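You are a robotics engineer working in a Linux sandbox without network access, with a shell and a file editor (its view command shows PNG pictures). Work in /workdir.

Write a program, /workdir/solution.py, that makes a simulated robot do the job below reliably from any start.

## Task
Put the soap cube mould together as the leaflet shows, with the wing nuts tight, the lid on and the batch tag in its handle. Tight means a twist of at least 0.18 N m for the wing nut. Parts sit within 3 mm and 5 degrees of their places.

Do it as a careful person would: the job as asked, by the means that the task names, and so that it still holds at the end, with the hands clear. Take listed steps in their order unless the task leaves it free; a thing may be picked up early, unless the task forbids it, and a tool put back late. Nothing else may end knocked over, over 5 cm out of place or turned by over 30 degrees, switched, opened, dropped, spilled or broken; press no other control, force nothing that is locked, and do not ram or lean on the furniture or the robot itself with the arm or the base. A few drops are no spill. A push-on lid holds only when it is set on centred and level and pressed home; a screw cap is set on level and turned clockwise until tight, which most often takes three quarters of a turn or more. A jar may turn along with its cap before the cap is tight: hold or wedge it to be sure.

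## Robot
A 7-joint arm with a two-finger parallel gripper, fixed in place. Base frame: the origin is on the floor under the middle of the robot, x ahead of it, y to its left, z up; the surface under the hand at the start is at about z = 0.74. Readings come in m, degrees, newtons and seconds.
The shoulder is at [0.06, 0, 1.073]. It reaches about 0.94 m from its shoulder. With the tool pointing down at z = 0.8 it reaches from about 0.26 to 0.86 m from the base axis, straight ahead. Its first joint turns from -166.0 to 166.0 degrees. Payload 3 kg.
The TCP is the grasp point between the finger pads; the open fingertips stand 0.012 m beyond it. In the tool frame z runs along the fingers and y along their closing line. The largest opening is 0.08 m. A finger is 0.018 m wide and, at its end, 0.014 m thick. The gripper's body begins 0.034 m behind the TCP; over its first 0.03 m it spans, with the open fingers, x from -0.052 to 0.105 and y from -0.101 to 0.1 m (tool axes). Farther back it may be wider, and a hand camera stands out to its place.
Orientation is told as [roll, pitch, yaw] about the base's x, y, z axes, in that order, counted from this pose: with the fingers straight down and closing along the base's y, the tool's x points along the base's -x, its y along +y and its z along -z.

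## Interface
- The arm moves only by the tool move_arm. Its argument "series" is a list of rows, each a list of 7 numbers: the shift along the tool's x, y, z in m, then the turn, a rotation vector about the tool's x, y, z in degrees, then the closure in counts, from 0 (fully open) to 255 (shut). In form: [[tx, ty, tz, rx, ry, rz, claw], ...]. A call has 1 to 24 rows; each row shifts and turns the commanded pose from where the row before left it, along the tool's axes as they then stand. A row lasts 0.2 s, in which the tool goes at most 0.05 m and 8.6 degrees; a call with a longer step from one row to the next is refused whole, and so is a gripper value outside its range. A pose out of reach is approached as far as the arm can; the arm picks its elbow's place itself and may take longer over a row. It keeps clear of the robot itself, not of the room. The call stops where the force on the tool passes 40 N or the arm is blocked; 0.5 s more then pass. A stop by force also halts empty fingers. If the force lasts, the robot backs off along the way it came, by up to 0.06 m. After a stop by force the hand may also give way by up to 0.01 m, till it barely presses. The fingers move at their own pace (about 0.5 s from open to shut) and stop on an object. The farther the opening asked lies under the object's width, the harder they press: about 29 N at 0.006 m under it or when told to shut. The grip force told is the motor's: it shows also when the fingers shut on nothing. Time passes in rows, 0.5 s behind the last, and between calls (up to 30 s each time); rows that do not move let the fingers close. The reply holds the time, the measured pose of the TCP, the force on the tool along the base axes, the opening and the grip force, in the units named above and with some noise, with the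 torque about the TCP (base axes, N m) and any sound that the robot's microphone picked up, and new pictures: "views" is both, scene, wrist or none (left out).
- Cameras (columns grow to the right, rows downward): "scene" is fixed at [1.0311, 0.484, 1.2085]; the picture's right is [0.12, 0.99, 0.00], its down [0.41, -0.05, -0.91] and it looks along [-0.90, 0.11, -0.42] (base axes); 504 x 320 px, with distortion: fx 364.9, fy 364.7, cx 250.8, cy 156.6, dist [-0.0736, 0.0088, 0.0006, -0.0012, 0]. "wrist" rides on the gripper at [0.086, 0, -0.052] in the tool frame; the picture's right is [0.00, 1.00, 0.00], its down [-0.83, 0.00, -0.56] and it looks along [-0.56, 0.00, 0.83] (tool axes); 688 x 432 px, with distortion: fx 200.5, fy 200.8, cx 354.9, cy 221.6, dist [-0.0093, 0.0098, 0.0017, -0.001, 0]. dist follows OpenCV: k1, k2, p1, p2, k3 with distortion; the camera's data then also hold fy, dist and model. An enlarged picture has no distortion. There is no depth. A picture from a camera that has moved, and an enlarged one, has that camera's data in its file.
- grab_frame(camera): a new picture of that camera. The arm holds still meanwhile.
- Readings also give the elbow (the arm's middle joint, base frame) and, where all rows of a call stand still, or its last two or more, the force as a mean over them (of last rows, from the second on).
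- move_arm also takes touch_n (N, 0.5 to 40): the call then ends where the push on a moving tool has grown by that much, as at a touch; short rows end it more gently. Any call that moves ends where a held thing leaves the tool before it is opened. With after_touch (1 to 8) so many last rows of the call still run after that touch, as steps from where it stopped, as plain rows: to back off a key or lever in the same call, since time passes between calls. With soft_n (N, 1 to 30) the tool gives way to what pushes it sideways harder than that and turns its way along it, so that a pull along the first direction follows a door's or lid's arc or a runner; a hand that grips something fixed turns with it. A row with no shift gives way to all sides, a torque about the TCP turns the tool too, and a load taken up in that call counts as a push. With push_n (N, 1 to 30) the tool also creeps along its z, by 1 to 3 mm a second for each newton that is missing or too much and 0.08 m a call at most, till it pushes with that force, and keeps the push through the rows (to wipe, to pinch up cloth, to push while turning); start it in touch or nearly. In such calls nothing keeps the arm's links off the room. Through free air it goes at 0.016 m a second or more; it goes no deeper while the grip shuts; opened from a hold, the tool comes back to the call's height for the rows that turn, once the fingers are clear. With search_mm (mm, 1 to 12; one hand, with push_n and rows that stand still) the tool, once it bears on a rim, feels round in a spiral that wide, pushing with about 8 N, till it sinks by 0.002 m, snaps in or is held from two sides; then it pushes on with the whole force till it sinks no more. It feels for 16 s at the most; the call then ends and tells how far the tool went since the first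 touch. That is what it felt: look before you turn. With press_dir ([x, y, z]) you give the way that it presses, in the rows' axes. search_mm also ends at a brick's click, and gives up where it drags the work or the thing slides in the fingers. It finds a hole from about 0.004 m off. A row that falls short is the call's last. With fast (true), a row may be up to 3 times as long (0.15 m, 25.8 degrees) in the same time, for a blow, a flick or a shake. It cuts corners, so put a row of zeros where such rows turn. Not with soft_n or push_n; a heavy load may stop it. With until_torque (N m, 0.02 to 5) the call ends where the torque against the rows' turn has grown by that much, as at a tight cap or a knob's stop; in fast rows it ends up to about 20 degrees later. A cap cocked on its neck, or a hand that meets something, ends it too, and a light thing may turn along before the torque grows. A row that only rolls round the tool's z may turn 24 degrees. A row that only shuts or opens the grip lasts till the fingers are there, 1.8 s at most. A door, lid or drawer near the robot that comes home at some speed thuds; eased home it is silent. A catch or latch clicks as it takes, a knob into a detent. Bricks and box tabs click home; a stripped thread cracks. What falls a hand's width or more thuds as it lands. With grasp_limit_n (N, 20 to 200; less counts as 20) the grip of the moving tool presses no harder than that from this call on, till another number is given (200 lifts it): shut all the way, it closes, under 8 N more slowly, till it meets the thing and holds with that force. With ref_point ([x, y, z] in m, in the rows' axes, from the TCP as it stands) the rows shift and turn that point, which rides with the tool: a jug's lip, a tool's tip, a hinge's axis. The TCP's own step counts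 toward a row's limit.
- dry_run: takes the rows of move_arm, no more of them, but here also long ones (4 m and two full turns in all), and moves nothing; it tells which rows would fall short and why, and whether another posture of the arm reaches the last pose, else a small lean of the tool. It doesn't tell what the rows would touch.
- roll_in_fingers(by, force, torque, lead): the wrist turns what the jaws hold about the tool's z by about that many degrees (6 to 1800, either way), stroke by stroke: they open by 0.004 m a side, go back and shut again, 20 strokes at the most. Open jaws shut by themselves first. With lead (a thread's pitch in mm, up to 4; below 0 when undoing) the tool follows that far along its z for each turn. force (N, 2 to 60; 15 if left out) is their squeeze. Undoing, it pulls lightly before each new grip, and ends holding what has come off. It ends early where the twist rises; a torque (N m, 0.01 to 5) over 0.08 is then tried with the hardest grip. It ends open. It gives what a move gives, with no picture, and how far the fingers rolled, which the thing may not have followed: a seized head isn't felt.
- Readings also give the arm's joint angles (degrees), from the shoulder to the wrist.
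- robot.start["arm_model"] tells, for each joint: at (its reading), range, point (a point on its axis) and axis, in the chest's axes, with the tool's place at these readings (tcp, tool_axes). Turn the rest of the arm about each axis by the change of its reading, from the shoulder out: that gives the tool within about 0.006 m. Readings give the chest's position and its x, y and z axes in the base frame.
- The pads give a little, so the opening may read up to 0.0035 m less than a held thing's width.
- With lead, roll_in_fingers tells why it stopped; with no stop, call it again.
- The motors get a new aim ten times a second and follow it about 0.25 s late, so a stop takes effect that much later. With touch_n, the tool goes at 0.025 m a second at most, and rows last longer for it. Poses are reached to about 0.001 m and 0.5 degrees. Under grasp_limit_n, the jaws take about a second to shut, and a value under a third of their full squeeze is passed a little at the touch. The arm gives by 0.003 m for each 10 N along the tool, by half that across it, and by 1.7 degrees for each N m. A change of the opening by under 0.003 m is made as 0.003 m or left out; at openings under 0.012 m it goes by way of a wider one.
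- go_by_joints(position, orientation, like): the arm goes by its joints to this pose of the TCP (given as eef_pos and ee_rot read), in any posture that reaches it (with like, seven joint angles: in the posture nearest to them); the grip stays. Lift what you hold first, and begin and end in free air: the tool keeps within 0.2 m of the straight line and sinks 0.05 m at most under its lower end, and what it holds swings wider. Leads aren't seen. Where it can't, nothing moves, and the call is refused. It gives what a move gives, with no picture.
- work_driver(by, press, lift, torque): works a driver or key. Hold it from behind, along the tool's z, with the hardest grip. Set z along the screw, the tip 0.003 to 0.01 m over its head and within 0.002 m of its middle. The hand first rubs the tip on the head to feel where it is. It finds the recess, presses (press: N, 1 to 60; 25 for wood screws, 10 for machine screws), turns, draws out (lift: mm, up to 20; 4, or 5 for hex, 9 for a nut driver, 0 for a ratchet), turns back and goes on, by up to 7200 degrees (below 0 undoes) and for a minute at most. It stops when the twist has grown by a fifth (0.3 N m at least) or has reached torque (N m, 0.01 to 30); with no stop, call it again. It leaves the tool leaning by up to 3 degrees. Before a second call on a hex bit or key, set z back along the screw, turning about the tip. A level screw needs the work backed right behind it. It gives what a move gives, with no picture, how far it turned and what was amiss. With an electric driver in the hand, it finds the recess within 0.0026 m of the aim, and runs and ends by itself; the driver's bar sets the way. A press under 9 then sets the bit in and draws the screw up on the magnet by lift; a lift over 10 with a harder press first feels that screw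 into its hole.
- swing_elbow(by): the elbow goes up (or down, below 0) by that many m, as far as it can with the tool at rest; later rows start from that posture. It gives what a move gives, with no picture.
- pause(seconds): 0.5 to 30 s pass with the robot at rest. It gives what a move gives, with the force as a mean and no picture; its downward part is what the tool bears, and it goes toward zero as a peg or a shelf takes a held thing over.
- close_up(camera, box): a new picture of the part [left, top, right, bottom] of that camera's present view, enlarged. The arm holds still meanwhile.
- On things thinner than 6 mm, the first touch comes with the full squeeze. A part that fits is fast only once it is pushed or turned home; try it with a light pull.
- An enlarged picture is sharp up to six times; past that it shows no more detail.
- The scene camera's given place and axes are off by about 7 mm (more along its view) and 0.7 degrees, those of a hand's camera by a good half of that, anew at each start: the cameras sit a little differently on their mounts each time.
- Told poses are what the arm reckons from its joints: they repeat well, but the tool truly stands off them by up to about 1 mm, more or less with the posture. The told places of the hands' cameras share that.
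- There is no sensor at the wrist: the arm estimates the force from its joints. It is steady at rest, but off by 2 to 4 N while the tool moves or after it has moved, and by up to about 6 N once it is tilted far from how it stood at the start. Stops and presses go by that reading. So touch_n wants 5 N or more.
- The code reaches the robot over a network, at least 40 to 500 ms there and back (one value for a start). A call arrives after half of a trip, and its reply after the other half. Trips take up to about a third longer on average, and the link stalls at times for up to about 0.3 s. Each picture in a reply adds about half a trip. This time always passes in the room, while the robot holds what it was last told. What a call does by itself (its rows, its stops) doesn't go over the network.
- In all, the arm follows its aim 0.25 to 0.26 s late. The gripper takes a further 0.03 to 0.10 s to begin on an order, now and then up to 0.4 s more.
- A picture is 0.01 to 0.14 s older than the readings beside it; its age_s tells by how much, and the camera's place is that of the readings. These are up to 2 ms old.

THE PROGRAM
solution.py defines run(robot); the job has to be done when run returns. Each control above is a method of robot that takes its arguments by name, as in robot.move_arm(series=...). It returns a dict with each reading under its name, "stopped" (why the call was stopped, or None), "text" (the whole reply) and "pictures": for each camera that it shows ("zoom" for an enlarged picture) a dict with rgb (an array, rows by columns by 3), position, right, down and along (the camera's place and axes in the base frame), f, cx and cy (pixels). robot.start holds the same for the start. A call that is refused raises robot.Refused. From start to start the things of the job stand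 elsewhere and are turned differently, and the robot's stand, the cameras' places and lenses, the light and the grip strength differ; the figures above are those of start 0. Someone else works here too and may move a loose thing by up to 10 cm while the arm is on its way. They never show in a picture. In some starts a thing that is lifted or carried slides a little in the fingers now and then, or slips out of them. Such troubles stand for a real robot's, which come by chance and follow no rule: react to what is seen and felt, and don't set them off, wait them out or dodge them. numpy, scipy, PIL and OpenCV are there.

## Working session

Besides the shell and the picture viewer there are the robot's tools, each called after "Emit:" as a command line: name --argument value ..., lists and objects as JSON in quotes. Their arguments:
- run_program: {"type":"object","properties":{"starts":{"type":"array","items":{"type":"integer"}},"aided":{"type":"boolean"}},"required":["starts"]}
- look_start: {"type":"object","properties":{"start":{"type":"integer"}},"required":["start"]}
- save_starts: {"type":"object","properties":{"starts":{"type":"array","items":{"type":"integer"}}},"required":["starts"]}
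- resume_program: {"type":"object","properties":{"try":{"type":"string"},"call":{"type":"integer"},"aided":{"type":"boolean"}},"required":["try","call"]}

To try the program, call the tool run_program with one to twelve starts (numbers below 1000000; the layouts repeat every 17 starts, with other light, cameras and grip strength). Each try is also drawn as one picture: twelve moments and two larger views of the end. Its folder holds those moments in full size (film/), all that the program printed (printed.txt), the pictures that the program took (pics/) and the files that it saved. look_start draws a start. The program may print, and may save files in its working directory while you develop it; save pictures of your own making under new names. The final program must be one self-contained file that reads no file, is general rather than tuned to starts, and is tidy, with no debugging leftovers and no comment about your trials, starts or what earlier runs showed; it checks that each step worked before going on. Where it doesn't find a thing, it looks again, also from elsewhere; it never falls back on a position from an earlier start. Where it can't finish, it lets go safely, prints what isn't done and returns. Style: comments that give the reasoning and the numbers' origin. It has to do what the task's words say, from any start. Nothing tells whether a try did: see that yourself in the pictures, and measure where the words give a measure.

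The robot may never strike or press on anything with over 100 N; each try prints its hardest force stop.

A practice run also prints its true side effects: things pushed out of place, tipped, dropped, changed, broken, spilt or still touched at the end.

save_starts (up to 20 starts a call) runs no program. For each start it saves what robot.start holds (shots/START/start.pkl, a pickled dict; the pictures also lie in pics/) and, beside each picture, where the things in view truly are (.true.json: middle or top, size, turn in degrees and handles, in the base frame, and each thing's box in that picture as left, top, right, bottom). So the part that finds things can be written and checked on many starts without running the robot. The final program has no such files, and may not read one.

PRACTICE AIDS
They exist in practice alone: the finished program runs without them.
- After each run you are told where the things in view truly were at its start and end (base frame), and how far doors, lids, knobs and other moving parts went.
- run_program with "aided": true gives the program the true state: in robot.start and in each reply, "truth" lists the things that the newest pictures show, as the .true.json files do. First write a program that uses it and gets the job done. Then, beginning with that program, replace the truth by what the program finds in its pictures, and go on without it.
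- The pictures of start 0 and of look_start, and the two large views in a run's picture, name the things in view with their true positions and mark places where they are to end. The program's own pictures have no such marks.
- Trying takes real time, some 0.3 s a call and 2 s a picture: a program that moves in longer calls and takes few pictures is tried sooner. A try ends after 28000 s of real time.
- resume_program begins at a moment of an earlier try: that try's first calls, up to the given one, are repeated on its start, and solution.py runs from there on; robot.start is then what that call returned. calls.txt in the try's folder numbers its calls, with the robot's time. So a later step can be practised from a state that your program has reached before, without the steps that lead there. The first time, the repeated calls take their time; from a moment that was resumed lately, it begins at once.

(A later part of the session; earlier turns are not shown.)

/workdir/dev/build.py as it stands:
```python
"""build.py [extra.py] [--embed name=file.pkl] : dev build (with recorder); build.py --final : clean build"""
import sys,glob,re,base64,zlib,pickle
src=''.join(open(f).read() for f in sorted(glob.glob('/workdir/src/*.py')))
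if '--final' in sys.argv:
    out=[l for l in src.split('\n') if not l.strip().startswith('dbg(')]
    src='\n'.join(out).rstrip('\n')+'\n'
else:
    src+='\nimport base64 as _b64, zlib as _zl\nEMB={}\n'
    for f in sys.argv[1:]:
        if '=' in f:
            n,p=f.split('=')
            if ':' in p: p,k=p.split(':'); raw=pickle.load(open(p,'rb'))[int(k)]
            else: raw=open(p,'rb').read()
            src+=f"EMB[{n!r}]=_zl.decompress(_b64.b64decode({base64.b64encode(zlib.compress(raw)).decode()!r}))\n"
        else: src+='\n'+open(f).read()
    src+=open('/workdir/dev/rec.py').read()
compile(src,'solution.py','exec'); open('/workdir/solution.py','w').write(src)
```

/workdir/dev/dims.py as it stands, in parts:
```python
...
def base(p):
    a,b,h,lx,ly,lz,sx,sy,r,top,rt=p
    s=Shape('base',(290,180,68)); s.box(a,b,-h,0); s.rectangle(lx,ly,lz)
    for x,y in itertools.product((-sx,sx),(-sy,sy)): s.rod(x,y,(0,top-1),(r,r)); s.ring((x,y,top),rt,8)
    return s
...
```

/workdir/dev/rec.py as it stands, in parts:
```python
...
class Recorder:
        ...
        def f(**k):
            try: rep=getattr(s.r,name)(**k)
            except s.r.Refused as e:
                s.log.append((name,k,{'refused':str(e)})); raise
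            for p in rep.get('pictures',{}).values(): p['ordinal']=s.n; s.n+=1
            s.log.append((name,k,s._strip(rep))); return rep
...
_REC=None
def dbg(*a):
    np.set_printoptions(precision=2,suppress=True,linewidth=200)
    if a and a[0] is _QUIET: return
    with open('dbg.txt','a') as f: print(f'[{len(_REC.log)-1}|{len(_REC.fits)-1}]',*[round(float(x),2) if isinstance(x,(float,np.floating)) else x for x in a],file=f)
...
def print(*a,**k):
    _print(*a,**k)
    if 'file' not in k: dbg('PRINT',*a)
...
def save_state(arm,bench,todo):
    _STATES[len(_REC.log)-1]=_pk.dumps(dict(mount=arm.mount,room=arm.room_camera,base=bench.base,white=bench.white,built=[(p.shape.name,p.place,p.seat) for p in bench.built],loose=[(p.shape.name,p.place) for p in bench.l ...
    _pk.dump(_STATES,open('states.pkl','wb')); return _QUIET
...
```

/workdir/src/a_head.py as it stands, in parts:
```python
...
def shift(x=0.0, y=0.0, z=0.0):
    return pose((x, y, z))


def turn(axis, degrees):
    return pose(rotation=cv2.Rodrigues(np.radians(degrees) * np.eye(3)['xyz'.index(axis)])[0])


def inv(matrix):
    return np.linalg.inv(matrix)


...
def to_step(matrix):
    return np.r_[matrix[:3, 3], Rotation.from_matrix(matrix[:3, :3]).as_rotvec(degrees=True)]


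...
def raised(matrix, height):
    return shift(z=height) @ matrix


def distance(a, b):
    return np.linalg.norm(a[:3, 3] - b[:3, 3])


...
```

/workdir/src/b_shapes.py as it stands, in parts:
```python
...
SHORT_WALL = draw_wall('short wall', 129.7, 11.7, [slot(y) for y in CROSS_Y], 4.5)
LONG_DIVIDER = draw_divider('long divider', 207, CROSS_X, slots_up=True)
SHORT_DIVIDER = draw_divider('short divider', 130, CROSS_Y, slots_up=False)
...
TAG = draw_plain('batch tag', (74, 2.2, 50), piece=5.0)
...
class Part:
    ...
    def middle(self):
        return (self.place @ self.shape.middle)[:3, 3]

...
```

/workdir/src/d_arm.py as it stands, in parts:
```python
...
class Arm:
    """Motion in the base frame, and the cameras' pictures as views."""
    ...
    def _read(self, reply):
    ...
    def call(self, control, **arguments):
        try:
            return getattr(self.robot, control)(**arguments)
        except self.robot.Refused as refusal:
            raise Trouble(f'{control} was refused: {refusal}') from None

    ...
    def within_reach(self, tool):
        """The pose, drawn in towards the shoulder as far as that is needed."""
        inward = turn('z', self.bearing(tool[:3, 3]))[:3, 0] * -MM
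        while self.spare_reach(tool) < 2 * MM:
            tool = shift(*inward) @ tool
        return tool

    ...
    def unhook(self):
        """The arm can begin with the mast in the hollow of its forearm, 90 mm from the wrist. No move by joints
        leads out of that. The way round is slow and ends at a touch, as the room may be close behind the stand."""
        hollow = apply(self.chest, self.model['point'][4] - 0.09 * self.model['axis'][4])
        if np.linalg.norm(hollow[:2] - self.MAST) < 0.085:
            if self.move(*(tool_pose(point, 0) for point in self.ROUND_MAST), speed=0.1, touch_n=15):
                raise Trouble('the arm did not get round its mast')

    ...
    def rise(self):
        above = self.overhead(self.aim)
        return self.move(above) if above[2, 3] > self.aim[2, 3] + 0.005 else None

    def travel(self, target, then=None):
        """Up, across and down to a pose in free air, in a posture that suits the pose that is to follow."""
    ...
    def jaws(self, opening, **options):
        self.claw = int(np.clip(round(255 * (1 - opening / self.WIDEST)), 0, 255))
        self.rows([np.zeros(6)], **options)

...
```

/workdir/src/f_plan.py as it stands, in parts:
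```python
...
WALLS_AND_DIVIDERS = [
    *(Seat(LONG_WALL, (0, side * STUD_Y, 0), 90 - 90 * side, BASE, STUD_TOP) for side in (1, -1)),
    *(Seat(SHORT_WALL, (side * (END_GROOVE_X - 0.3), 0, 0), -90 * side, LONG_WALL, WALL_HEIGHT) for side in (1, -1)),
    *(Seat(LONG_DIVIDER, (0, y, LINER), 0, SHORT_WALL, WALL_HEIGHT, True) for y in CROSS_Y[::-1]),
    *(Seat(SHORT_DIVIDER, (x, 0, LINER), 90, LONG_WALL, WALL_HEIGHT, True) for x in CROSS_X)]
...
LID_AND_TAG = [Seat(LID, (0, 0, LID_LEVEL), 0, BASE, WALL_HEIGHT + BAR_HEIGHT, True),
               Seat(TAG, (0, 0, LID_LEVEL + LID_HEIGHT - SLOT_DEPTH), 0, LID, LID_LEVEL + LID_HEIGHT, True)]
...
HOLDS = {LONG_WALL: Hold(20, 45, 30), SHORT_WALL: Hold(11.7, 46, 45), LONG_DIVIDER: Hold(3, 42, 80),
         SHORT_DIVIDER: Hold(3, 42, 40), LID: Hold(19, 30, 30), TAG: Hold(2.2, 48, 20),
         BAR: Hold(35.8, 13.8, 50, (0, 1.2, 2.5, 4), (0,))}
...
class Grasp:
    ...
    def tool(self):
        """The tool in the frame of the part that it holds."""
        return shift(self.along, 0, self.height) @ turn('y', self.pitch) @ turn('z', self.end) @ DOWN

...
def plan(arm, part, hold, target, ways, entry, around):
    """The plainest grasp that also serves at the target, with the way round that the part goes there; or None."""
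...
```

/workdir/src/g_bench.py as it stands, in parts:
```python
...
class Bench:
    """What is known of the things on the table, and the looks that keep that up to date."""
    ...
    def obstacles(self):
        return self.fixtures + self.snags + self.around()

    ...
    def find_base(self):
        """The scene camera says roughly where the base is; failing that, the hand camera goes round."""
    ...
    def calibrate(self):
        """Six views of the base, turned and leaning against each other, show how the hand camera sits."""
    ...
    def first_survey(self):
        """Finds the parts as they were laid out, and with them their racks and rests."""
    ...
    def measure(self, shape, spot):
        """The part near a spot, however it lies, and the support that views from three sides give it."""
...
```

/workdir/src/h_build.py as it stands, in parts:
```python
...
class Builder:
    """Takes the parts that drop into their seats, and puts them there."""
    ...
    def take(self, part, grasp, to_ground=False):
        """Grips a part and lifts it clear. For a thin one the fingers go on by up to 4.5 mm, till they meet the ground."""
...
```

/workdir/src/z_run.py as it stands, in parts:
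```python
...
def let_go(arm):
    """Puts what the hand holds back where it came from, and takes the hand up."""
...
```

View /workdir/m1.png

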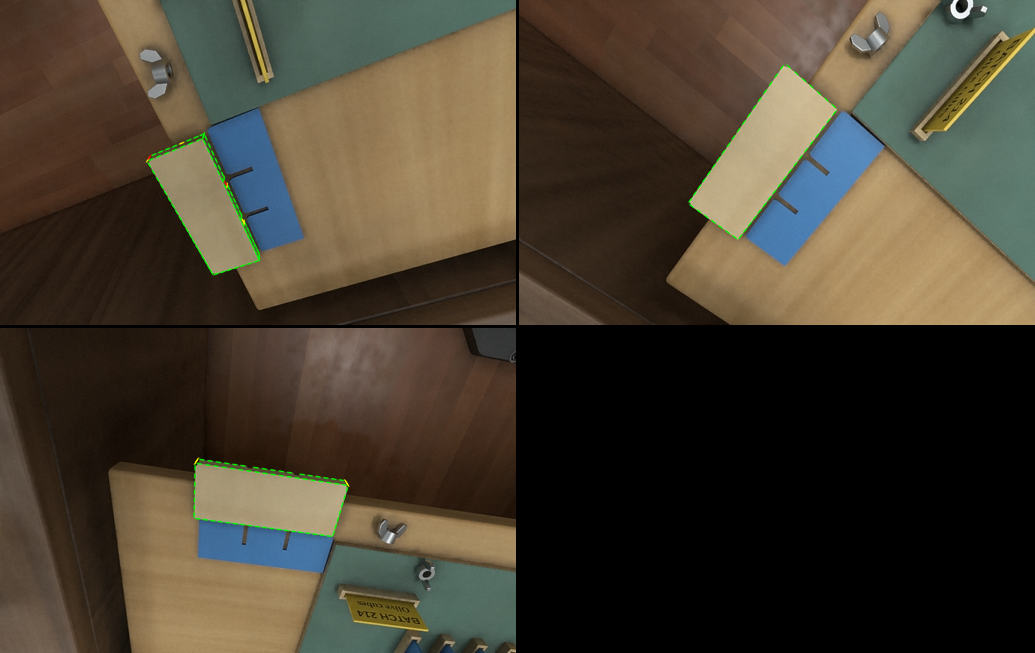

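```bash
cd /workdir; sed -n 75,300p src/c_vision.py; grep -n "def fit_standing" -A22 src/e_find.py
```

```text
        if not len(solids):
            return np.zeros(len(points), bool)
        start = (solids[..., :3] @ self.eye + solids[..., 3]).astype(np.float32)
        rate = ((points - self.eye) @ solids[..., :3].reshape(-1, 3).T).astype(np.float32).reshape(-1, *start.shape)
        crossing = -start / np.where(np.abs(rate) < 1e-9, np.float32(1e-9), rate)
        enter = np.where(rate <= -1e-9, crossing, 0).max(axis=2)
        leave = np.where(rate > -1e-9, crossing, 1).min(axis=2)
        return (np.maximum(enter, 0) < np.minimum(leave, 1)).any(axis=1)


class Edges:
    """The visible edge pieces of some parts in one view, and the colour steps found across each."""
    STEP = 0.5      # px between the samples of a profile
    FAINT = 0.012   # colour change per px, as a part of the brightness, that is just told from grain

    def __init__(self, view, parts, others, reach):
        self.view = view
        points, reaches, owners, crosswise = [], [], [], []
        for index, part in enumerate(parts):
            middles, halves = part.shape.edges(apply(inv(part.place), view.eye))
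            points.append(apply(part.place, middles))
            reaches.append(halves @ part.place[:3, :3].T)
            owners.append(np.full(len(middles), index))
            crosswise.append(np.abs(unit(halves)[:, 0]) < 0.7)
        points, reaches, owners, crosswise = (np.concatenate(each) for each in (points, reaches, owners, crosswise))
        pixels = view.project(points)
        along = view.project(points + reaches) - pixels
        keep = view.inside(pixels, 4) & (np.linalg.norm(along, axis=1) > 0.25)
        solids = np.concatenate([view.hand, *(part.solids() for part in [*parts, *others])])
        keep[keep] = ~view.hidden(points[keep], solids)
        self.points, self.pixels, self.owners, along = points[keep], pixels[keep], owners[keep], along[keep]
        self.normals, self.crosswise = unit(along[:, ::-1] * (1, -1)), crosswise[keep]
        self.pixel_size = np.linalg.norm(self.points - view.eye, axis=1) / view.focal[0]
        if keep.any():
            self._find_steps(along, min(60, 3 + reach / self.pixel_size.min()))

    def _find_steps(self, along, span):
        count = int(span / self.STEP) + 4
        self.offsets = np.arange(-count, count + 1) * self.STEP
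        across = self.pixels[:, None] + self.offsets[:, None] * self.normals[:, None]
        profile = np.mean([self.view.sample(across + part * along[:, None]) for part in np.linspace(-1, 1, 5)], axis=0)
        slope = np.linalg.norm(ndimage.gaussian_filter1d(profile, 1.4, axis=1, order=1), axis=2) / self.STEP
        contrast = slope / (np.linalg.norm(profile, axis=2) + 40)
        before, after = np.roll(slope, 1, axis=1), np.roll(slope, -1, axis=1)
        peak = (slope > before) & (slope >= after) & (contrast > 0.5 * self.FAINT) & self.view.inside(across)
        peak[:, [0, -1]] = False
        # A parabola through three samples places each step to about a twentieth of a pixel.
        self.steps = self.offsets + 0.5 * self.STEP * (before - after) / np.minimum(before - 2 * slope + after, -1e-6)
        self.strength = np.where(peak, contrast ** 2 / (contrast ** 2 + (2 * self.FAINT) ** 2), 0)

    def jacobian(self, pivot):
        """How many px each piece moves across itself for a step (m, degrees) made in the pivot's frame."""
        local = apply(inv(pivot), self.points)
        moves = [np.tile(axis, (len(local), 1)) for axis in np.eye(3)]
        moves += [np.cross(axis, local) * np.pi / 180 for axis in np.eye(3)]
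        tiny = 1e-5
        return np.stack([np.sum((self.view.project(self.points + tiny * move @ pivot[:3, :3].T) - self.pixels)
                                * self.normals, axis=1) / tiny for move in moves], axis=1)

    def votes(self, steps, jacobian, blur):
        """For each step, the sum of the strengths found where it would move the pieces."""
        moving = np.any(jacobian, axis=1)
        width = np.maximum(0.7, blur / self.pixel_size[moving, None]) / self.STEP
        strength, table = self.strength[moving], self.strength[moving]
        for k in range(1, min(int(2.5 * width.max(initial=0)) + 1, len(self.offsets))):
            weight = np.exp(-0.5 * (k / width) ** 2)
            table[:, k:] = np.maximum(table[:, k:], weight * strength[:, :-k])
            table[:, :-k] = np.maximum(table[:, :-k], weight * strength[:, k:])
        moved = steps @ jacobian[moving].T.astype(np.float32)
        index = np.clip(np.rint((moved - self.offsets[0]) / self.STEP).astype(np.int32), 0, len(self.offsets) - 1)
        return table[np.arange(len(table)), index].sum(axis=-1)

    def match(self, moved, width):
        """The best step near each expected move: its distance from there (px) and its weight."""
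        gaps = self.steps - moved[:, None]
        weights = self.strength * np.exp(-0.5 * np.minimum(gaps / np.reshape(width, (-1, 1)), 20) ** 2)
        rows, best = np.arange(len(moved)), weights.argmax(axis=1)
        return np.where(weights[rows, best] > 0, gaps[rows, best], 0), weights[rows, best]


class Freedom:
    """A way in which some parts may be off together, in all views or in just one.

    `spread` is how far (m, degrees, along and about the pivot's axes) they may be expected to be off;
    a zero holds that direction. `search` is how far to try every pose first, which keeps a row of like
    edges from catching the fit.
    """

    def __init__(self, parts, spread, search=None, pivot=None, view=None):
        self.parts, self.view, self.search = parts, view, search
        self.pivot = parts[0].place if pivot is None else pivot
        self.spread = np.maximum(spread, 1e-7)
        self.step = np.zeros(6)

    @property
    def motion(self):
        return self.pivot @ from_step(self.step) @ inv(self.pivot)

    def moves(self, part, view):
        return part in self.parts and self.view in (None, view)


class Fit:
    """Moves parts by their freedoms until their edges lie on the colour steps in the views.

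    The freedoms are searched in their order; `others` only hide edges.
    """

    def __init__(self, views, freedoms, others=()):
        self.views, self.freedoms, self.others = views, freedoms, others
        self.parts = list(dict.fromkeys(part for freedom in freedoms for part in freedom.parts))
        self.owners, self.weights, self.crosswise = np.zeros(0, int), np.zeros(0), np.zeros(0, bool)
        for freedom in freedoms:
            if freedom.search is not None:
                self._search(freedom)
        for slack in (0.8 * MM, 0.25 * MM):
            self._settle(slack)

    def place_of(self, part, view=None):
        place = part.place
        for freedom in reversed(self.freedoms):
            if freedom.moves(part, view):
                place = freedom.motion @ place
        return place

    def found(self, parts):
        """How many visible edge pieces of these parts were found, and how many there are."""
        mine = np.isin(self.owners, [self.parts.index(part) for part in parts])
        return self.weights[mine].sum(), mine.sum()

    def support_of(self, parts):
        """The share of their visible edges that was found, 0 to 1; a handful of edges proves nothing."""
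        found, count = self.found(parts)
        return found / max(count, 20)

    def merit_of(self, parts):
        """For choosing between poses: an edge that isn't found counts against one, or the one that shows most would win."""
        found, count = self.found(parts)
        return found - 0.36 * count

    @property
    def place(self):
        return self.place_of(self.parts[0])

    @property
    def support(self):
        return self.support_of(self.parts)

    @property
    def cross_support(self):
        """The support of the edges across a part. Its long edges fit as well when it is shifted along them."""
        return self.weights[self.crosswise].sum() / max(self.crosswise.sum(), 4)

    def _edges(self, reach, freedoms):
        """For each view: the edges, and how they move with these freedoms."""
        for view in self.views:
            edges = Edges(view, [Part(part.shape, self.place_of(part, view)) for part in self.parts], self.others, reach)
            if len(edges.points):
                moved = (np.array([freedom.moves(part, view) for part in self.parts]) for freedom in freedoms)
                yield edges, np.hstack([edges.jacobian(freedom.motion @ freedom.pivot) * mask[edges.owners, None]
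                                        for freedom, mask in zip(freedoms, moved)])

    def _search(self, freedom):
        arm = max(np.linalg.norm(part.shape.size[:2]) / 2 for part in freedom.parts) * np.pi / 180
        lengths = np.array(freedom.search) * (1, 1, 1, arm, arm, arm)
        # A grid of some 4000 poses, evenly spaced in what they move the edges by.
        pitch = max(0.3 * MM, (np.prod(2 * lengths[lengths > 0]) / 4000) ** (1 / np.count_nonzero(lengths)))
        axes = [np.linspace(-far, far, 2 * int(np.ceil(length / pitch)) + 1) for far, length in zip(freedom.search, lengths)]
        grid = np.stack(np.meshgrid(*axes), -1).reshape(-1, 6).astype(np.float32)
        votes = -0.5 * np.sum((grid / freedom.spread) ** 2, axis=1)
        for edges, jacobian in self._edges(np.linalg.norm(lengths), [freedom]):
            votes += edges.votes(grid, jacobian, 0.6 * pitch)
        freedom.step = grid[np.argmax(votes)].astype(float)

    def _settle(self, slack):
        found = list(self._edges(3 * slack, self.freedoms))
        if not found:
            return
        steps = np.concatenate([freedom.step for freedom in self.freedoms])
        prior = np.diag(np.concatenate([freedom.spread for freedom in self.freedoms]) ** -2.0)
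        change = np.zeros_like(steps)
        for narrowing in (1.5, 1.0, 1.0, 0.8, 0.7, 0.7):
            normal, pull = prior.copy(), -prior @ (steps + change)
            for edges, jacobian in found:
                gaps, weights = edges.match(jacobian @ change, narrowing * np.hypot(0.8, slack / edges.pixel_size))
                # A step is placed to 0.4 px and drawn to 0.1 mm; neighbours share their errors, hence the 4.
                weights = weights / (4 * (0.4 ** 2 + (0.1 * MM / edges.pixel_size) ** 2))
                normal += (jacobian.T * weights) @ jacobian
                pull += (jacobian.T * weights) @ gaps
            change += np.linalg.solve(normal, pull)
        for freedom, step, doubt in zip(self.freedoms, change.reshape(-1, 6), np.diag(np.linalg.inv(normal)).reshape(-1, 6)):
            freedom.step, freedom.doubt = to_step(from_step(freedom.step) @ from_step(step)), np.sqrt(doubt)
        self.owners = np.concatenate([edges.owners for edges, _ in found])
        self.crosswise = np.concatenate([edges.crosswise for edges, _ in found])
        self.weights = np.concatenate([edges.match(jacobian @ change, np.hypot(1.0, 0.4 * MM / edges.pixel_size))[1]
                                       for edges, jacobian in found])


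def fit_part(part, views, spread, search=None, others=()):
    return Fit(views, [Freedom([part], spread, search)], others)


def calibrate(views, base, mount):
    """The hand camera's true pose on the tool and the base's pose, from views of the base."""
    sightings = []
    for view in views:
        fit = fit_part(Part(BASE, base), [view], (0.01, 0.01, 0.01, 1, 1, 2), (0.01, 0.01, 0.008, 0, 0, 1.5))
        fit = fit_part(Part(BASE, fit.place), [view], (0.005, 0.005, 0.005, 1, 1, 1), (0.002, 0.002, 0, 0.6, 0.6, 0))
        if fit.support > 0.5:
            sightings.append((view.tool, inv(view.camera) @ fit.place))
    if len(sightings) < 4:
        raise Trouble('the base was not seen well enough')

    def misfits(steps):
        # The arm stands about 0.5 mm and 0.1 degree off its told pose; the camera 4 mm and 0.4 degree off its own.
        place, camera = base @ from_step(steps[:6]), mount @ from_step(steps[6:])
        offsets = [to_step(inv(tool) @ place @ inv(seen) @ inv(camera)) for tool, seen in sightings]
        return np.r_[np.ravel(offsets / np.repeat((0.5 * MM, 0.1), 3)), steps[6:] / np.repeat((4 * MM, 0.4), 3)]

    result = least_squares(misfits, np.zeros(12), x_scale=np.tile(np.repeat((MM, 0.1), 3), 2), loss='soft_l1')
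    dbg('  mount', mmdeg(result.x[6:]), 'base', (base @ from_step(result.x[:6]))[:3, 3] * 1e3, 'tilt', tilt_of(base @ from_step(result.x[:6])), 'rms', np.std(result.fun), np.abs(result.fun).max())
    return base @ from_step(result.x[:6]), mount @ from_step(result.x[6:])
98:def fit_standing(part, views, others):
99-    """Fits a part that stands on the table. A wall's grooves tell which way round it is; a plate leans in its rack."""
100-    spread = (0.005, 0.005, 0.7 * MM, 3 if part.shape in RACKS else 0.2, 0.3, 1.5)
101-    ways = BOTH_WAYS if part.shape in (LONG_WALL, SHORT_WALL) else BOTH_WAYS[:1]
102-    others = [*others, Part(RACK_SCREEN, part.place)] if part.shape in RACKS else others
103-    fits = (fit_part(Part(part.shape, part.place @ way), views, spread, (0.009, 0.009, 0, 0, 0, 2), others) for way in ways)
104-    return max(fits, key=lambda fit: fit.support)
105-
106-
107-def find_parts(shape, views, floor, half_size, white, known):
108-    """The parts of a shape that stand on this floor (a pose) and in no known part, the clearest first."""
109-    chart, known = LevelMap(views, raised(floor, TOP_FACES[shape][0] * MM), half_size), list(known)
110-    for place in itertools.islice(chart.guesses(shape, white), 10):
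111-        if Part(shape, place).gap_to(known) > -MM:
112-            fit = fit_standing(Part(shape, place), nearest_views(views, place, 2), known)
113-            if fit.support > 0.6:
114-                known.append(Part(shape, upright(fit.place)))
115-                yield known[-1]
116-
117-
118-MAT_THICKNESS, REST_HEIGHT, RACK_HEIGHT = 9 * MM, 8 * MM, 12 * MM
119-STEEL, MAT, TABLE_TOP = (0, 0, -0.5), (-0.24, -0.04, -0.8), (0.18, -0.28, -0.4)
120-NUT_MIDDLE = shift(z=9 * MM)
```

```bash
cd /workdir; python3 -c "import mujoco" 2>&1; cat dev/fl.py | cut -c1-250; cat dev/x_drop.py | cut -c1-250; (python3 dev/t47.py 0 > /tmp/o0 &  python3 dev/t47.py 1 > /tmp/o1; wait); cat /tmp/o0 /tmp/o1 | sed 's/  */ /g; s/on face/F/; s/stays/S/' | cut -c1-140 | sort -k2,3
```

```text
exec(open('/workdir/dev/dv.py').read())
def fallen(run):
    d=pickle.load(open(rundir(run)+'/fallen.pkl','rb')); mk=lambda L:[View(nth(run,o),c,t,op) for o,t,c,op in L]
    S=pickle.load(open(rundir(run)+'/states.pkl','rb')); arm,bench,L=restore(run,max(S))
    return arm,bench,mk(d['views']),[(t,mk(W)) for t,W in d['close']],d
def drop_on_way(arm,target,f,speed=.2):
    arm.rise(); a=arm.aim; b=arm.overhead(target); d=b[:3,3]-a[:3,3]
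    dy=np.clip(wrap(tool_yaw(b)-tool_yaw(a)),-arm.wrist_room(a)+10,arm.wrist_room(a)-10)
    P=lambda u: arm.within_reach(shift(*(a[:3,3]+u*d))@turn('z',u*dy)@pose(rotation=a[:3,:3]))
    n=int(max(3,np.linalg.norm(d)/(.2*speed),abs(dy)/7)); path=[P((k+1)/n) for k in range(n)]
    steps=[to_step(inv(p)@q) for p,q in zip([a,*path],path)][:24]; k=int(f*len(steps))
    op=int(round(255*(1-(arm.opening+.02)/.08)))
    r=arm.call('move_arm',series=[[*map(float,s),arm.claw if i<k else op] for i,s in enumerate(steps)])
    arm.claw=op; arm._read(r); arm.aim=arm.tool; arm.load=None; dbg('INJECTED DROP',round(f,2))
1 batch tag tilt 89 rel [13. 2. 1.] r 0.63 lay out F True S True grasp 0 0 0 14.3 yaw 156 1s
10 batch tag tilt 90 rel [148. -33. 1.] r 0.73 lay out F True S True grasp 5 0 0 14.3 yaw -180 1s
11 batch tag tilt 103 rel [189. -60. -2.] r 0.65 drag by [36.01 41.57 0. ] lean 12.0 yaw -15.0 at [-32.74 -8.38 14.76] 31s
12 batch tag tilt 90 rel [196. -76. -6.] r 0.65 lay out F True S True grasp 0 0 0 14.3 yaw -174 1s
13 batch tag tilt 8 rel [ 369. -182. 5.] r 0.72 DIRECT 0 0 0 48 0s
15 batch tag tilt 90 rel [101. -24. 52.] r 0.62 lay out F True S True grasp 0 0 0 14.3 yaw 1 1s
3 batch tag tilt 176 rel [105. -79. 26.] r 0.62 drag by [-28.42 -28.15 0. ] lean 12.0 yaw 90.0 at [ 0.81 5.92 64.22] 70s
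5 batch tag tilt 14 rel [ 271. -133. 12.] r 0.60 DIRECT -8 0 0 48 0s
8 batch tag tilt 90 rel [ 234. -103. 13.] r 0.66 lay out F True S True grasp 0 -4 0 71.0 yaw 180 1s
10 clamp bar tilt 0 rel [ 28. -145. -6.] r 0.59 drag by [54.79 -4.76 0. ] lean 0.0 yaw 75.0 at [ 0.02 -0.02 22.3 ] 29s
11 clamp bar tilt 2 rel [ 99. -117. -6.] r 0.55 lay out F False S True grasp 74 4 0 14.3 yaw -177 5s
12 clamp bar tilt 42 rel [133. -19. 37.] r 0.67 DIRECT 0 8 0 15 3s
13 clamp bar tilt 17 rel [ 46. -109. -9.] r 0.63 drag by [54.99 -1.14 0. ] lean 24.0 yaw 90.0 at [-0.07 7.64 23.39] 19s
15 clamp bar tilt 1 rel [ -0. -196. 3.] r 0.44 DIRECT 0 0 0 14 0s
3 clamp bar tilt 1 rel [ 41. -132. -6.] r 0.55 drag by [54.26 -8.97 0. ] lean 0.0 yaw 75.0 at [ 0.01 -0.15 22.3 ] 42s
5 clamp bar tilt 5 rel [ 87. -47. 44.] r 0.60 lay out F False S True grasp 59 0 0 14.3 yaw 9 6s
8 clamp bar tilt 1 rel [168. 7. 55.] r 0.74 DIRECT 0 0 0 14 0s
1 lid tilt 33 rel [-134. 23. 56.] r 0.65 DIRECT 30 0 -2 30 0s
10 lid tilt 0 rel [-342. 52. -2.] r 0.81 DIRECT -12 0 0 30 0s
11 lid tilt 0 rel [-252. 52. -3.] r 0.67 DIRECT 0 0 0 30 0s
12 lid tilt 5 rel [-56. 8. 75.] r 0.64 DIRECT 0 0 0 30 0s
13 lid tilt 37 rel [-169. 9. 54.] r 0.73 DIRECT -6 -4 2 30 3s
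15 lid tilt 0 rel [-354. 94. -2.] r 0.79 DIRECT 0 0 0 30 0s
3 lid tilt 19 rel [-239. 30. 29.] r 0.74 DIRECT 0 0 0 30 0s
5 lid tilt 7 rel [-108. 6. 79.] r 0.62 DIRECT 0 0 0 30 0s
8 lid tilt 1 rel [-9. -5. 71.] r 0.70 DIRECT 0 0 0 30 0s
1 long divider tilt 62 rel [147. 51. 13.] r 0.72 lay out F True S True grasp 18 0 -12 14.3 yaw -173 17s
10 long divider tilt 91 rel [104. 11. 52.] r 0.76 lay out F True S True grasp 0 0 0 14.3 yaw -173 3s
2 long divider tilt 93 rel [192. 26. 1.] r 0.81 lay out F True S True grasp 18 4 0 14.3 yaw 175 3s
8 long divider tilt 23 rel [281. 37. -15.] r 0.81 DIRECT -64 -4 0 42 0s
1 long wall tilt 90 rel [ 61. -77. 11.] r 0.57 lay out F True S True grasp 0 0 0 17.0 yaw 40 3s
2 long wall tilt 0 rel [-280. -105. 6.] r 0.64 DIRECT 0 0 0 45 0s
11 short divider tilt 79 rel [-50. 8. 50.] r 0.63 lay out F True S True grasp 21 0 0 14.3 yaw 50 2s
12 short divider tilt 8 rel [268. -64. 3.] r 0.70 DIRECT 0 0 0 42 0s
15 short divider tilt 172 rel [-29. -15. 22.] r 0.61 lay out F False S False grasp 0 -4 0 41.0 yaw -179 2s
2 short divider tilt 90 rel [-56. -11. 2.] r 0.72 lay out F True S True grasp 0 0 0 14.3 yaw 88 2s
2 short wall tilt 39 rel [255. -54. 15.] r 0.76 DIRECT 9 4 4 46 0s
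3 short wall tilt 26 rel [198. -2. 31.] r 0.72 DIRECT 0 0 0 46 0s
5 short wall tilt 27 rel [153. -18. 6.] r 0.65 DIRECT 0 -16 -2 46 1s
```

```bash
cd /workdir; cat > dev/x_coll.py <<'E'
def drop_rising(arm,h):
    a=arm.aim; n=max(1,int(round(h/.03))); path=[arm.within_reach(raised(a,.03*(k+1))) for k in range(min(n+1,6))]
    steps=[to_step(inv(p)@q) for p,q in zip([a,*path],path)]
    op=int(round(255*(1-(arm.opening+.012)/.08)))
    r=arm.call('move_arm',series=[[*map(float,s),arm.claw if i<n-1 else op] for i,s in enumerate(steps)])
    arm.claw=op; arm._read(r); arm.aim=arm.tool; arm.load=None; dbg('INJECTED DROP',n)
def run(robot):
    arm=Arm(robot); bench=Bench(arm); B=Builder(arm,bench); seats=[*WALLS_AND_DIVIDERS,*LID_AND_TAG]
    rng=np.random.default_rng(int(abs(arm.tool[0,3])*1e4)); out=[]
    arm.unhook(); bench.find_base(); bench.calibrate(); bench.first_survey(); dbg(save_state(arm,bench,seats))
    def pl(part):
        seat=next(s for s in seats if s.shape is part.shape)
        return plan(arm,part,HOLDS[part.shape],bench.base@seat.place,seat.ways,seat.entry,bench.obstacles())
    def near(sh):
        p=min((p for p in bench.loose if p.shape is sh and not p.fallen),key=lambda p:distance(p.place,bench.base)); bench.loose.remove(p); return p
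    def drop(sh):
        part=near(sh)
        for _ in range(3):
            P=pl(part)
            if not P: break
            spot=part.middle(); B.take(part,P[0]); drop_rising(arm,rng.uniform(.02,.16))
            part,sup=bench.measure(sh,spot)
            out.append(dict(name=sh.name,place=part.place,fallen=part.fallen,support=sup,call=len(_REC.log)-1,loose=[(p.shape.name,p.place,p.fallen) for p in bench.loose])); _pk.dump(out,open('coll.pkl','wb'))
            if sup<.6: return
        bench.loose.append(part)
    def away(sh,x):
        part=near(sh); P=pl(part); B.take(part,P[0]); arm.travel(arm.within_reach(bench.base@shift(x,0,.004)@turn('z',90*(sh is not LONG_DIVIDER))@P[1]@P[0].tool)); arm.jaws(.06); arm.load=None; arm.rise()
    k=int(rng.integers(2))
    jobs=[(away,SHORT_WALL,-.09),(drop,SHORT_WALL) if k else (away,SHORT_WALL,-.05),(drop,LONG_DIVIDER),(drop,LONG_DIVIDER),(drop,SHORT_DIVIDER),(away,SHORT_DIVIDER,0),(drop,SHORT_DIVIDER),(drop,TAG)]
    if rng.random()<.5: jobs[2]=(away,LONG_DIVIDER,0)
    if rng.random()<.5: jobs[4]=(away,SHORT_DIVIDER,.06)
    for f,*a in jobs:
        try: f(*a)
        except Exception as e: print(repr(e)[:80]); let_go(arm)
E
python3 dev/build.py dev/x_coll.py
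```

```text
(no output)
```

Emit:
run_program --starts '[0,2,4,6,7,9,10,11]'

```text
start 0: the program ran to its end; ended at 458 s after 307 calls; force stops 0; side effects: none; picture: runs/053_start0/film.png
truly, at the start (base frame, m): cube mould base middle [0.165, 0.67, 0.793], turned 0.0 degrees; long mould wall middle [-0.115, 0.565, 0.774], turned 0.0 degrees; short mould wall middle [0.52, 0.605, 0.774], turned -90.0 degrees; long divider middle [0.46, 0.75, 0.771], turned 0.0 degrees; clamp bar middle [0.165, 0.535, 0.762], turned 90.0 degrees; long mould wall middle [-0.115, 0.51, 0.774], turned 180.0 degrees; short mould wall middle [0.565, 0.605, 0.774], turned 90.0 degrees; long divider middle [0.46, 0.708, 0.771], turned 0.0 degrees; clamp bar middle [0.165, 0.473, 0.762], turned 90.0 degrees; short divider middle [0.35, 0.605, 0.771], turned 90.0 degrees; short divider middle [0.391, 0.605, 0.771], turned 90.0 degrees; short divider middle [0.432, 0.605, 0.771], turned 90.0 degrees; short divider middle [0.473, 0.605, 0.771], turned 90.0 degrees; mould lid middle [-0.167, 0.719, 0.767], turned 18.0 degrees; batch tag middle [0.535, 0.49, 0.774], turned 0.0 degrees; wing nut middle [0.452, 0.469, 0.758], turned 166.0 degrees
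truly, at the end (base frame, m): cube mould base middle [0.165, 0.67, 0.793], turned 0.0 degrees; long mould wall middle [-0.115, 0.565, 0.774], turned 0.0 degrees; short mould wall middle [0.055, 0.671, 0.775], turned 97.0 degrees; long divider middle [0.46, 0.748, 0.771], turned 0.0 degrees; clamp bar middle [0.165, 0.535, 0.762], turned 90.0 degrees; long mould wall middle [-0.115, 0.51, 0.774], turned 180.0 degrees; short mould wall middle [0.116, 0.67, 0.794], turned 91.0 degrees; long divider middle [0.461, 0.69, 0.768], turned 0.0 degrees; clamp bar middle [0.165, 0.473, 0.762], turned 90.0 degrees; short divider middle [0.165, 0.669, 0.791], turned 90.0 degrees; short divider middle [0.391, 0.604, 0.771], turned 90.0 degrees; short divider middle [0.432, 0.604, 0.771], turned 90.0 degrees; short divider middle [0.473, 0.604, 0.771], turned 90.0 degrees; mould lid middle [-0.167, 0.719, 0.767], turned 18.0 degrees; batch tag middle [0.54, 0.46, 0.756], turned 0.0 degrees; wing nut middle [0.452, 0.469, 0.758], turned 166.0 degrees
real s 520 cpu 82

start 2: the program ran to its end; ended at 378 s after 253 calls; force stops 1, the hardest at 57 N; side effects: none; picture: runs/053_start2/film.png
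truly, at the start (base frame, m): cube mould base middle [0.185, 0.721, 0.793], turned -1.0 degrees; long mould wall middle [-0.098, 0.623, 0.774], turned -1.0 degrees; short mould wall middle [0.538, 0.647, 0.774], turned -91.0 degrees; long divider middle [0.482, 0.793, 0.771], turned -1.0 degrees; clamp bar middle [0.182, 0.586, 0.762], turned 89.0 degrees; long mould wall middle [-0.143, 0.581, 0.774], turned 1.0 degrees; short mould wall middle [0.583, 0.646, 0.774], turned 89.0 degrees; long divider middle [0.481, 0.751, 0.771], turned -1.0 degrees; clamp bar middle [0.18, 0.524, 0.762], turned 89.0 degrees; short divider middle [0.368, 0.651, 0.771], turned 89.0 degrees; short divider middle [0.409, 0.65, 0.771], turned 89.0 degrees; short divider middle [0.45, 0.649, 0.771], turned 89.0 degrees; short divider middle [0.491, 0.648, 0.771], turned 89.0 degrees; mould lid middle [-0.099, 0.748, 0.767], turned -1.0 degrees; batch tag middle [0.55, 0.531, 0.774], turned -1.0 degrees; wing nut middle [0.471, 0.488, 0.758], turned -170.0 degrees
truly, at the end (base frame, m): cube mould base middle [0.185, 0.721, 0.793], turned -1.0 degrees; long mould wall middle [-0.098, 0.623, 0.774], turned -1.0 degrees; short mould wall middle [0.081, 0.731, 0.775], turned 72.0 degrees; long divider middle [0.481, 0.772, 0.764], turned -1.0 degrees; clamp bar middle [0.182, 0.586, 0.762], turned 89.0 degrees; long mould wall middle [-0.143, 0.581, 0.774], turned 1.0 degrees; short mould wall middle [0.583, 0.643, 0.774], turned 89.0 degrees; long divider middle [0.473, 0.73, 0.762], turned -5.0 degrees; clamp bar middle [0.18, 0.524, 0.762], turned 89.0 degrees; short divider middle [0.245, 0.72, 0.791], turned 89.0 degrees; short divider middle [0.185, 0.721, 0.791], turned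 88.0 degrees; short divider middle [0.45, 0.648, 0.771], turned 89.0 degrees; short divider middle [0.491, 0.648, 0.771], turned 89.0 degrees; mould lid middle [-0.099, 0.748, 0.767], turned -1.0 degrees; batch tag middle [0.554, 0.553, 0.757], turned -4.0 degrees; wing nut middle [0.471, 0.488, 0.758], turned -170.0 degrees
Trouble('the fingers missed the short wall')
Trouble('the arm was stopped on its way: stopped in row 6: the force on the tool
real s 437 cpu 64

start 4: the program ran to its end; ended at 668 s after 388 calls; force stops 0; side effects: none; picture: runs/053_start4/film.png
truly, at the start (base frame, m): cube mould base middle [0.118, 0.616, 0.793], turned -1.0 degrees; long mould wall middle [-0.164, 0.516, 0.774], turned -1.0 degrees; short mould wall middle [0.472, 0.544, 0.774], turned -91.0 degrees; long divider middle [0.415, 0.69, 0.771], turned -1.0 degrees; clamp bar middle [0.116, 0.481, 0.762], turned 89.0 degrees; long mould wall middle [-0.26, 0.462, 0.774], turned 176.0 degrees; short mould wall middle [0.517, 0.543, 0.774], turned 89.0 degrees; long divider middle [0.414, 0.648, 0.771], turned -1.0 degrees; clamp bar middle [0.114, 0.419, 0.762], turned 89.0 degrees; short divider middle [0.302, 0.547, 0.771], turned 89.0 degrees; short divider middle [0.343, 0.546, 0.771], turned 89.0 degrees; short divider middle [0.384, 0.546, 0.771], turned 89.0 degrees; short divider middle [0.425, 0.545, 0.771], turned 89.0 degrees; mould lid middle [-0.259, 0.663, 0.767], turned 10.0 degrees; batch tag middle [0.485, 0.428, 0.774], turned -1.0 degrees; wing nut middle [0.235, 0.385, 0.758], turned -34.0 degrees
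truly, at the end (base frame, m): cube mould base middle [0.118, 0.616, 0.793], turned -1.0 degrees; long mould wall middle [-0.164, 0.516, 0.774], turned -1.0 degrees; short mould wall middle [-0.003, 0.618, 0.775], turned 89.0 degrees; long divider middle [0.415, 0.69, 0.771], turned -1.0 degrees; clamp bar middle [0.116, 0.481, 0.762], turned 89.0 degrees; long mould wall middle [-0.26, 0.462, 0.774], turned 176.0 degrees; short mould wall middle [0.515, 0.542, 0.774], turned 87.0 degrees; long divider middle [0.124, 0.642, 0.77], turned 30.0 degrees; clamp bar middle [0.114, 0.419, 0.762], turned 89.0 degrees; short divider middle [0.315, 0.544, 0.759], turned 89.0 degrees; short divider middle [0.106, 0.608, 0.773], turned 83.0 degrees; short divider middle [0.386, 0.545, 0.771], turned 89.0 degrees; short divider middle [0.425, 0.545, 0.771], turned 89.0 degrees; mould lid middle [-0.259, 0.663, 0.767], turned 10.0 degrees; batch tag middle [0.501, 0.425, 0.782], turned -2.0 degrees; wing nut middle [0.235, 0.385, 0.758], turned -34.0 degrees
real s 669 cpu 92

start 6: the program ran to its end; ended at 436 s after 248 calls; force stops 0; side effects: none; picture: runs/053_start6/film.png
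truly, at the start (base frame, m): cube mould base middle [0.165, 0.72, 0.793], turned 0.0 degrees; long mould wall middle [-0.212, 0.617, 0.774], turned 171.0 degrees; short mould wall middle [0.52, 0.655, 0.774], turned -90.0 degrees; long divider middle [0.46, 0.8, 0.771], turned 0.0 degrees; clamp bar middle [0.165, 0.585, 0.762], turned 90.0 degrees; long mould wall middle [-0.082, 0.55, 0.774], turned -5.0 degrees; short mould wall middle [0.565, 0.655, 0.774], turned 90.0 degrees; long divider middle [0.46, 0.758, 0.771], turned 0.0 degrees; clamp bar middle [0.165, 0.523, 0.762], turned 90.0 degrees; short divider middle [0.35, 0.655, 0.771], turned 90.0 degrees; short divider middle [0.391, 0.655, 0.771], turned 90.0 degrees; short divider middle [0.432, 0.655, 0.771], turned 90.0 degrees; short divider middle [0.473, 0.655, 0.771], turned 90.0 degrees; mould lid middle [-0.118, 0.748, 0.767], turned 176.0 degrees; batch tag middle [0.535, 0.54, 0.774], turned 0.0 degrees; wing nut middle [0.289, 0.57, 0.758], turned 23.0 degrees
truly, at the end (base frame, m): cube mould base middle [0.165, 0.715, 0.793], turned -1.0 degrees; long mould wall middle [-0.213, 0.616, 0.774], turned 170.0 degrees; long divider middle [0.461, 0.792, 0.771], turned -1.0 degrees; clamp bar middle [0.164, 0.58, 0.762], turned 89.0 degrees; long mould wall middle [-0.083, 0.548, 0.774], turned -6.0 degrees; long divider middle [0.463, 0.737, 0.762], turned 0.0 degrees; clamp bar middle [0.163, 0.518, 0.762], turned 89.0 degrees; short divider middle [0.35, 0.648, 0.771], turned 89.0 degrees; short divider middle [0.431, 0.647, 0.771], turned 89.0 degrees; short divider middle [0.473, 0.647, 0.771], turned 89.0 degrees; batch tag middle [0.533, 0.528, 0.774], turned -1.0 degrees; wing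 nut middle [0.288, 0.564, 0.758], turned 23.0 degrees; wing nut middle [0.366, 0.498, 0.758], turned 167.0 degrees; wing nut middle [0.328, 0.552, 0.758], turned 90.0 degrees; wing nut middle [0.437, 0.489, 0.758], turned -115.0 degrees; banded soap middle [0.91, 0.53, 0.83], turned -90.0 degrees
Trouble('the arm was stopped on its way: the held thing left the tool; the comma
Trouble('the short divider is not where it was')
Trouble('the batch tag is not where it was')
real s 476 cpu 73

start 7: the program ran to its end; ended at 482 s after 255 calls; force stops 0; side effects: none; picture: runs/053_start7/film.png
truly, at the start (base frame, m): cube mould base middle [0.145, 0.729, 0.793], turned -2.0 degrees; long mould wall middle [-0.139, 0.635, 0.774], turned -2.0 degrees; short mould wall middle [0.497, 0.65, 0.774], turned -92.0 degrees; long divider middle [0.443, 0.797, 0.771], turned -2.0 degrees; clamp bar middle [0.14, 0.594, 0.762], turned 88.0 degrees; long mould wall middle [-0.141, 0.58, 0.774], turned 178.0 degrees; short mould wall middle [0.542, 0.648, 0.774], turned 88.0 degrees; long divider middle [0.441, 0.755, 0.771], turned -2.0 degrees; clamp bar middle [0.137, 0.532, 0.762], turned 88.0 degrees; short divider middle [0.327, 0.656, 0.771], turned 88.0 degrees; short divider middle [0.368, 0.655, 0.771], turned 88.0 degrees; short divider middle [0.409, 0.653, 0.771], turned 88.0 degrees; short divider middle [0.45, 0.652, 0.771], turned 88.0 degrees; mould lid middle [-0.18, 0.781, 0.767], turned -94.0 degrees; batch tag middle [0.507, 0.534, 0.774], turned -2.0 degrees; wing nut middle [0.288, 0.494, 0.758], turned 55.0 degrees
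truly, at the end (base frame, m): cube mould base middle [0.145, 0.729, 0.793], turned -2.0 degrees; long mould wall middle [-0.139, 0.635, 0.774], turned -2.0 degrees; short mould wall middle [0.026, 0.734, 0.775], turned 88.0 degrees; long divider middle [0.441, 0.769, 0.759], turned -2.0 degrees; clamp bar middle [0.14, 0.594, 0.762], turned 88.0 degrees; long mould wall middle [-0.141, 0.58, 0.774], turned 178.0 degrees; short mould wall middle [0.096, 0.729, 0.794], turned 89.0 degrees; long divider middle [0.44, 0.737, 0.768], turned -2.0 degrees; clamp bar middle [0.137, 0.532, 0.762], turned 88.0 degrees; short divider middle [0.205, 0.726, 0.791], turned 88.0 degrees; short divider middle [0.145, 0.729, 0.791], turned 88.0 degrees; short divider middle [0.382, 0.65, 0.762], turned 84.0 degrees; short divider middle [0.45, 0.65, 0.771], turned 88.0 degrees; mould lid middle [-0.18, 0.781, 0.767], turned -94.0 degrees; batch tag middle [0.526, 0.536, 0.786], turned -3.0 degrees; wing nut middle [0.288, 0.494, 0.758], turned 55.0 degrees
real s 524 cpu 71

start 9: the program ran to its end; ended at 655 s after 388 calls; force stops 0; side effects: none; picture: runs/053_start9/film.png
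truly, at the start (base frame, m): cube mould base middle [0.411, 0.601, 0.793], turned -45.0 degrees; long mould wall middle [0.139, 0.724, 0.774], turned -45.0 degrees; short mould wall middle [0.617, 0.304, 0.774], turned -135.0 degrees; long divider middle [0.677, 0.449, 0.771], turned -45.0 degrees; clamp bar middle [0.316, 0.505, 0.762], turned 45.0 degrees; long mould wall middle [0.1, 0.685, 0.774], turned 135.0 degrees; short mould wall middle [0.649, 0.272, 0.774], turned 45.0 degrees; long divider middle [0.647, 0.419, 0.771], turned -45.0 degrees; clamp bar middle [0.272, 0.461, 0.762], turned 45.0 degrees; short divider middle [0.496, 0.424, 0.771], turned 45.0 degrees; short divider middle [0.525, 0.395, 0.771], turned 45.0 degrees; short divider middle [0.554, 0.366, 0.771], turned 45.0 degrees; short divider middle [0.583, 0.337, 0.771], turned 45.0 degrees; mould lid middle [0.237, 0.827, 0.767], turned -47.0 degrees; batch tag middle [0.546, 0.212, 0.774], turned -45.0 degrees; wing nut middle [0.165, 0.527, 0.758], turned -106.0 degrees
truly, at the end (base frame, m): cube mould base middle [0.41, 0.599, 0.793], turned -45.0 degrees; long mould wall middle [0.138, 0.724, 0.774], turned -45.0 degrees; short mould wall middle [0.347, 0.665, 0.794], turned 45.0 degrees; long divider middle [0.674, 0.445, 0.771], turned -45.0 degrees; clamp bar middle [0.315, 0.504, 0.762], turned 45.0 degrees; long mould wall middle [0.099, 0.685, 0.774], turned 135.0 degrees; short mould wall middle [0.674, 0.249, 0.758], turned 42.0 degrees; long divider middle [0.632, 0.405, 0.768], turned -45.0 degrees; clamp bar middle [0.271, 0.46, 0.762], turned 45.0 degrees; short divider middle [0.411, 0.6, 0.791], turned 45.0 degrees; short divider middle [0.511, 0.385, 0.778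], turned 44.0 degrees; short divider middle [0.552, 0.364, 0.771], turned 45.0 degrees; short divider middle [0.581, 0.335, 0.771], turned 45.0 degrees; mould lid middle [0.237, 0.826, 0.767], turned -47.0 degrees; batch tag middle [0.546, 0.208, 0.78], turned -46.0 degrees; wing nut middle [0.164, 0.526, 0.758], turned -106.0 degrees
real s 653 cpu 104

start 10: the program ran to its end; ended at 482 s after 286 calls; force stops 0; side effects: none; picture: runs/053_start10/film.png
truly, at the start (base frame, m): cube mould base middle [0.155, 0.721, 0.793], turned 0.0 degrees; long mould wall middle [-0.125, 0.615, 0.774], turned 0.0 degrees; short mould wall middle [0.51, 0.657, 0.774], turned -90.0 degrees; long divider middle [0.449, 0.802, 0.771], turned 0.0 degrees; clamp bar middle [0.155, 0.586, 0.762], turned 90.0 degrees; long mould wall middle [-0.161, 0.526, 0.774], turned 24.0 degrees; short mould wall middle [0.555, 0.658, 0.774], turned 90.0 degrees; long divider middle [0.449, 0.76, 0.771], turned 0.0 degrees; clamp bar middle [0.155, 0.524, 0.762], turned 90.0 degrees; short divider middle [0.34, 0.657, 0.771], turned 90.0 degrees; short divider middle [0.381, 0.657, 0.771], turned 90.0 degrees; short divider middle [0.422, 0.657, 0.771], turned 90.0 degrees; short divider middle [0.463, 0.657, 0.771], turned 90.0 degrees; mould lid middle [-0.187, 0.769, 0.767], turned 107.0 degrees; batch tag middle [0.525, 0.542, 0.774], turned 0.0 degrees; wing nut middle [0.421, 0.476, 0.747], turned -7.0 degrees
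truly, at the end (base frame, m): cube mould base middle [0.155, 0.718, 0.793], turned 0.0 degrees; long mould wall middle [-0.126, 0.614, 0.774], turned 0.0 degrees; short mould wall middle [0.065, 0.718, 0.794], turned 90.0 degrees; long divider middle [0.437, 0.834, 0.748], turned -1.0 degrees; clamp bar middle [0.154, 0.583, 0.762], turned 90.0 degrees; long mould wall middle [-0.162, 0.525, 0.774], turned 23.0 degrees; short mould wall middle [0.555, 0.652, 0.774], turned 87.0 degrees; long divider middle [0.452, 0.738, 0.77], turned 0.0 degrees; clamp bar middle [0.154, 0.521, 0.762], turned 90.0 degrees; short divider middle [0.214, 0.723, 0.791], turned 90.0 degrees; short divider middle [0.38, 0.652, 0.771], turned 90.0 degrees; short divider middle [0.421, 0.652, 0.771], turned 90.0 degrees; short divider middle [0.463, 0.652, 0.771], turned 90.0 degrees; mould lid middle [-0.186, 0.768, 0.767], turned 107.0 degrees; batch tag middle [0.542, 0.56, 0.757], turned -1.0 degrees; wing nut middle [0.421, 0.476, 0.747], turned -7.0 degrees
Trouble('the arm was stopped on its way: stopped in row 5: the held thing left t
Trouble('the short divider is not where it was')
real s 509 cpu 77

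start 11: the program ran to its end; ended at 509 s after 318 calls; force stops 0; side effects: none; picture: runs/053_start11/film.png
truly, at the start (base frame, m): cube mould base middle [0.2, 0.614, 0.793], turned 0.0 degrees; long mould wall middle [-0.079, 0.507, 0.774], turned 0.0 degrees; short mould wall middle [0.555, 0.552, 0.774], turned -90.0 degrees; long divider middle [0.494, 0.697, 0.771], turned 0.0 degrees; clamp bar middle [0.201, 0.479, 0.762], turned 90.0 degrees; long mould wall middle [-0.079, 0.452, 0.774], turned -180.0 degrees; short mould wall middle [0.601, 0.553, 0.774], turned 90.0 degrees; long divider middle [0.495, 0.655, 0.771], turned 0.0 degrees; clamp bar middle [0.202, 0.417, 0.762], turned 90.0 degrees; short divider middle [0.386, 0.551, 0.771], turned 90.0 degrees; short divider middle [0.427, 0.551, 0.771], turned 90.0 degrees; short divider middle [0.468, 0.552, 0.771], turned 90.0 degrees; short divider middle [0.509, 0.552, 0.771], turned 90.0 degrees; mould lid middle [-0.112, 0.677, 0.767], turned -92.0 degrees; batch tag middle [0.572, 0.437, 0.774], turned 0.0 degrees; wing nut middle [0.337, 0.44, 0.758], turned 90.0 degrees
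truly, at the end (base frame, m): cube mould base middle [0.2, 0.614, 0.793], turned 0.0 degrees; long mould wall middle [-0.079, 0.507, 0.774], turned 0.0 degrees; short mould wall middle [0.11, 0.616, 0.794], turned 90.0 degrees; long divider middle [0.495, 0.699, 0.771], turned 1.0 degrees; clamp bar middle [0.201, 0.479, 0.762], turned 90.0 degrees; long mould wall middle [-0.079, 0.452, 0.774], turned -180.0 degrees; short mould wall middle [0.599, 0.555, 0.774], turned 88.0 degrees; long divider middle [0.495, 0.672, 0.762], turned 1.0 degrees; clamp bar middle [0.202, 0.417, 0.762], turned 90.0 degrees; short divider middle [0.26, 0.615, 0.791], turned 91.0 degrees; short divider middle [0.2, 0.615, 0.791], turned 90.0 degrees; short divider middle [0.465, 0.552, 0.771], turned 91.0 degrees; short divider middle [0.509, 0.552, 0.771], turned 90.0 degrees; mould lid middle [-0.112, 0.677, 0.767], turned -92.0 degrees; batch tag middle [0.571, 0.415, 0.757], turned 0.0 degrees; wing nut middle [0.337, 0.44, 0.758], turned 90.0 degrees
real s 560 cpu 80
```

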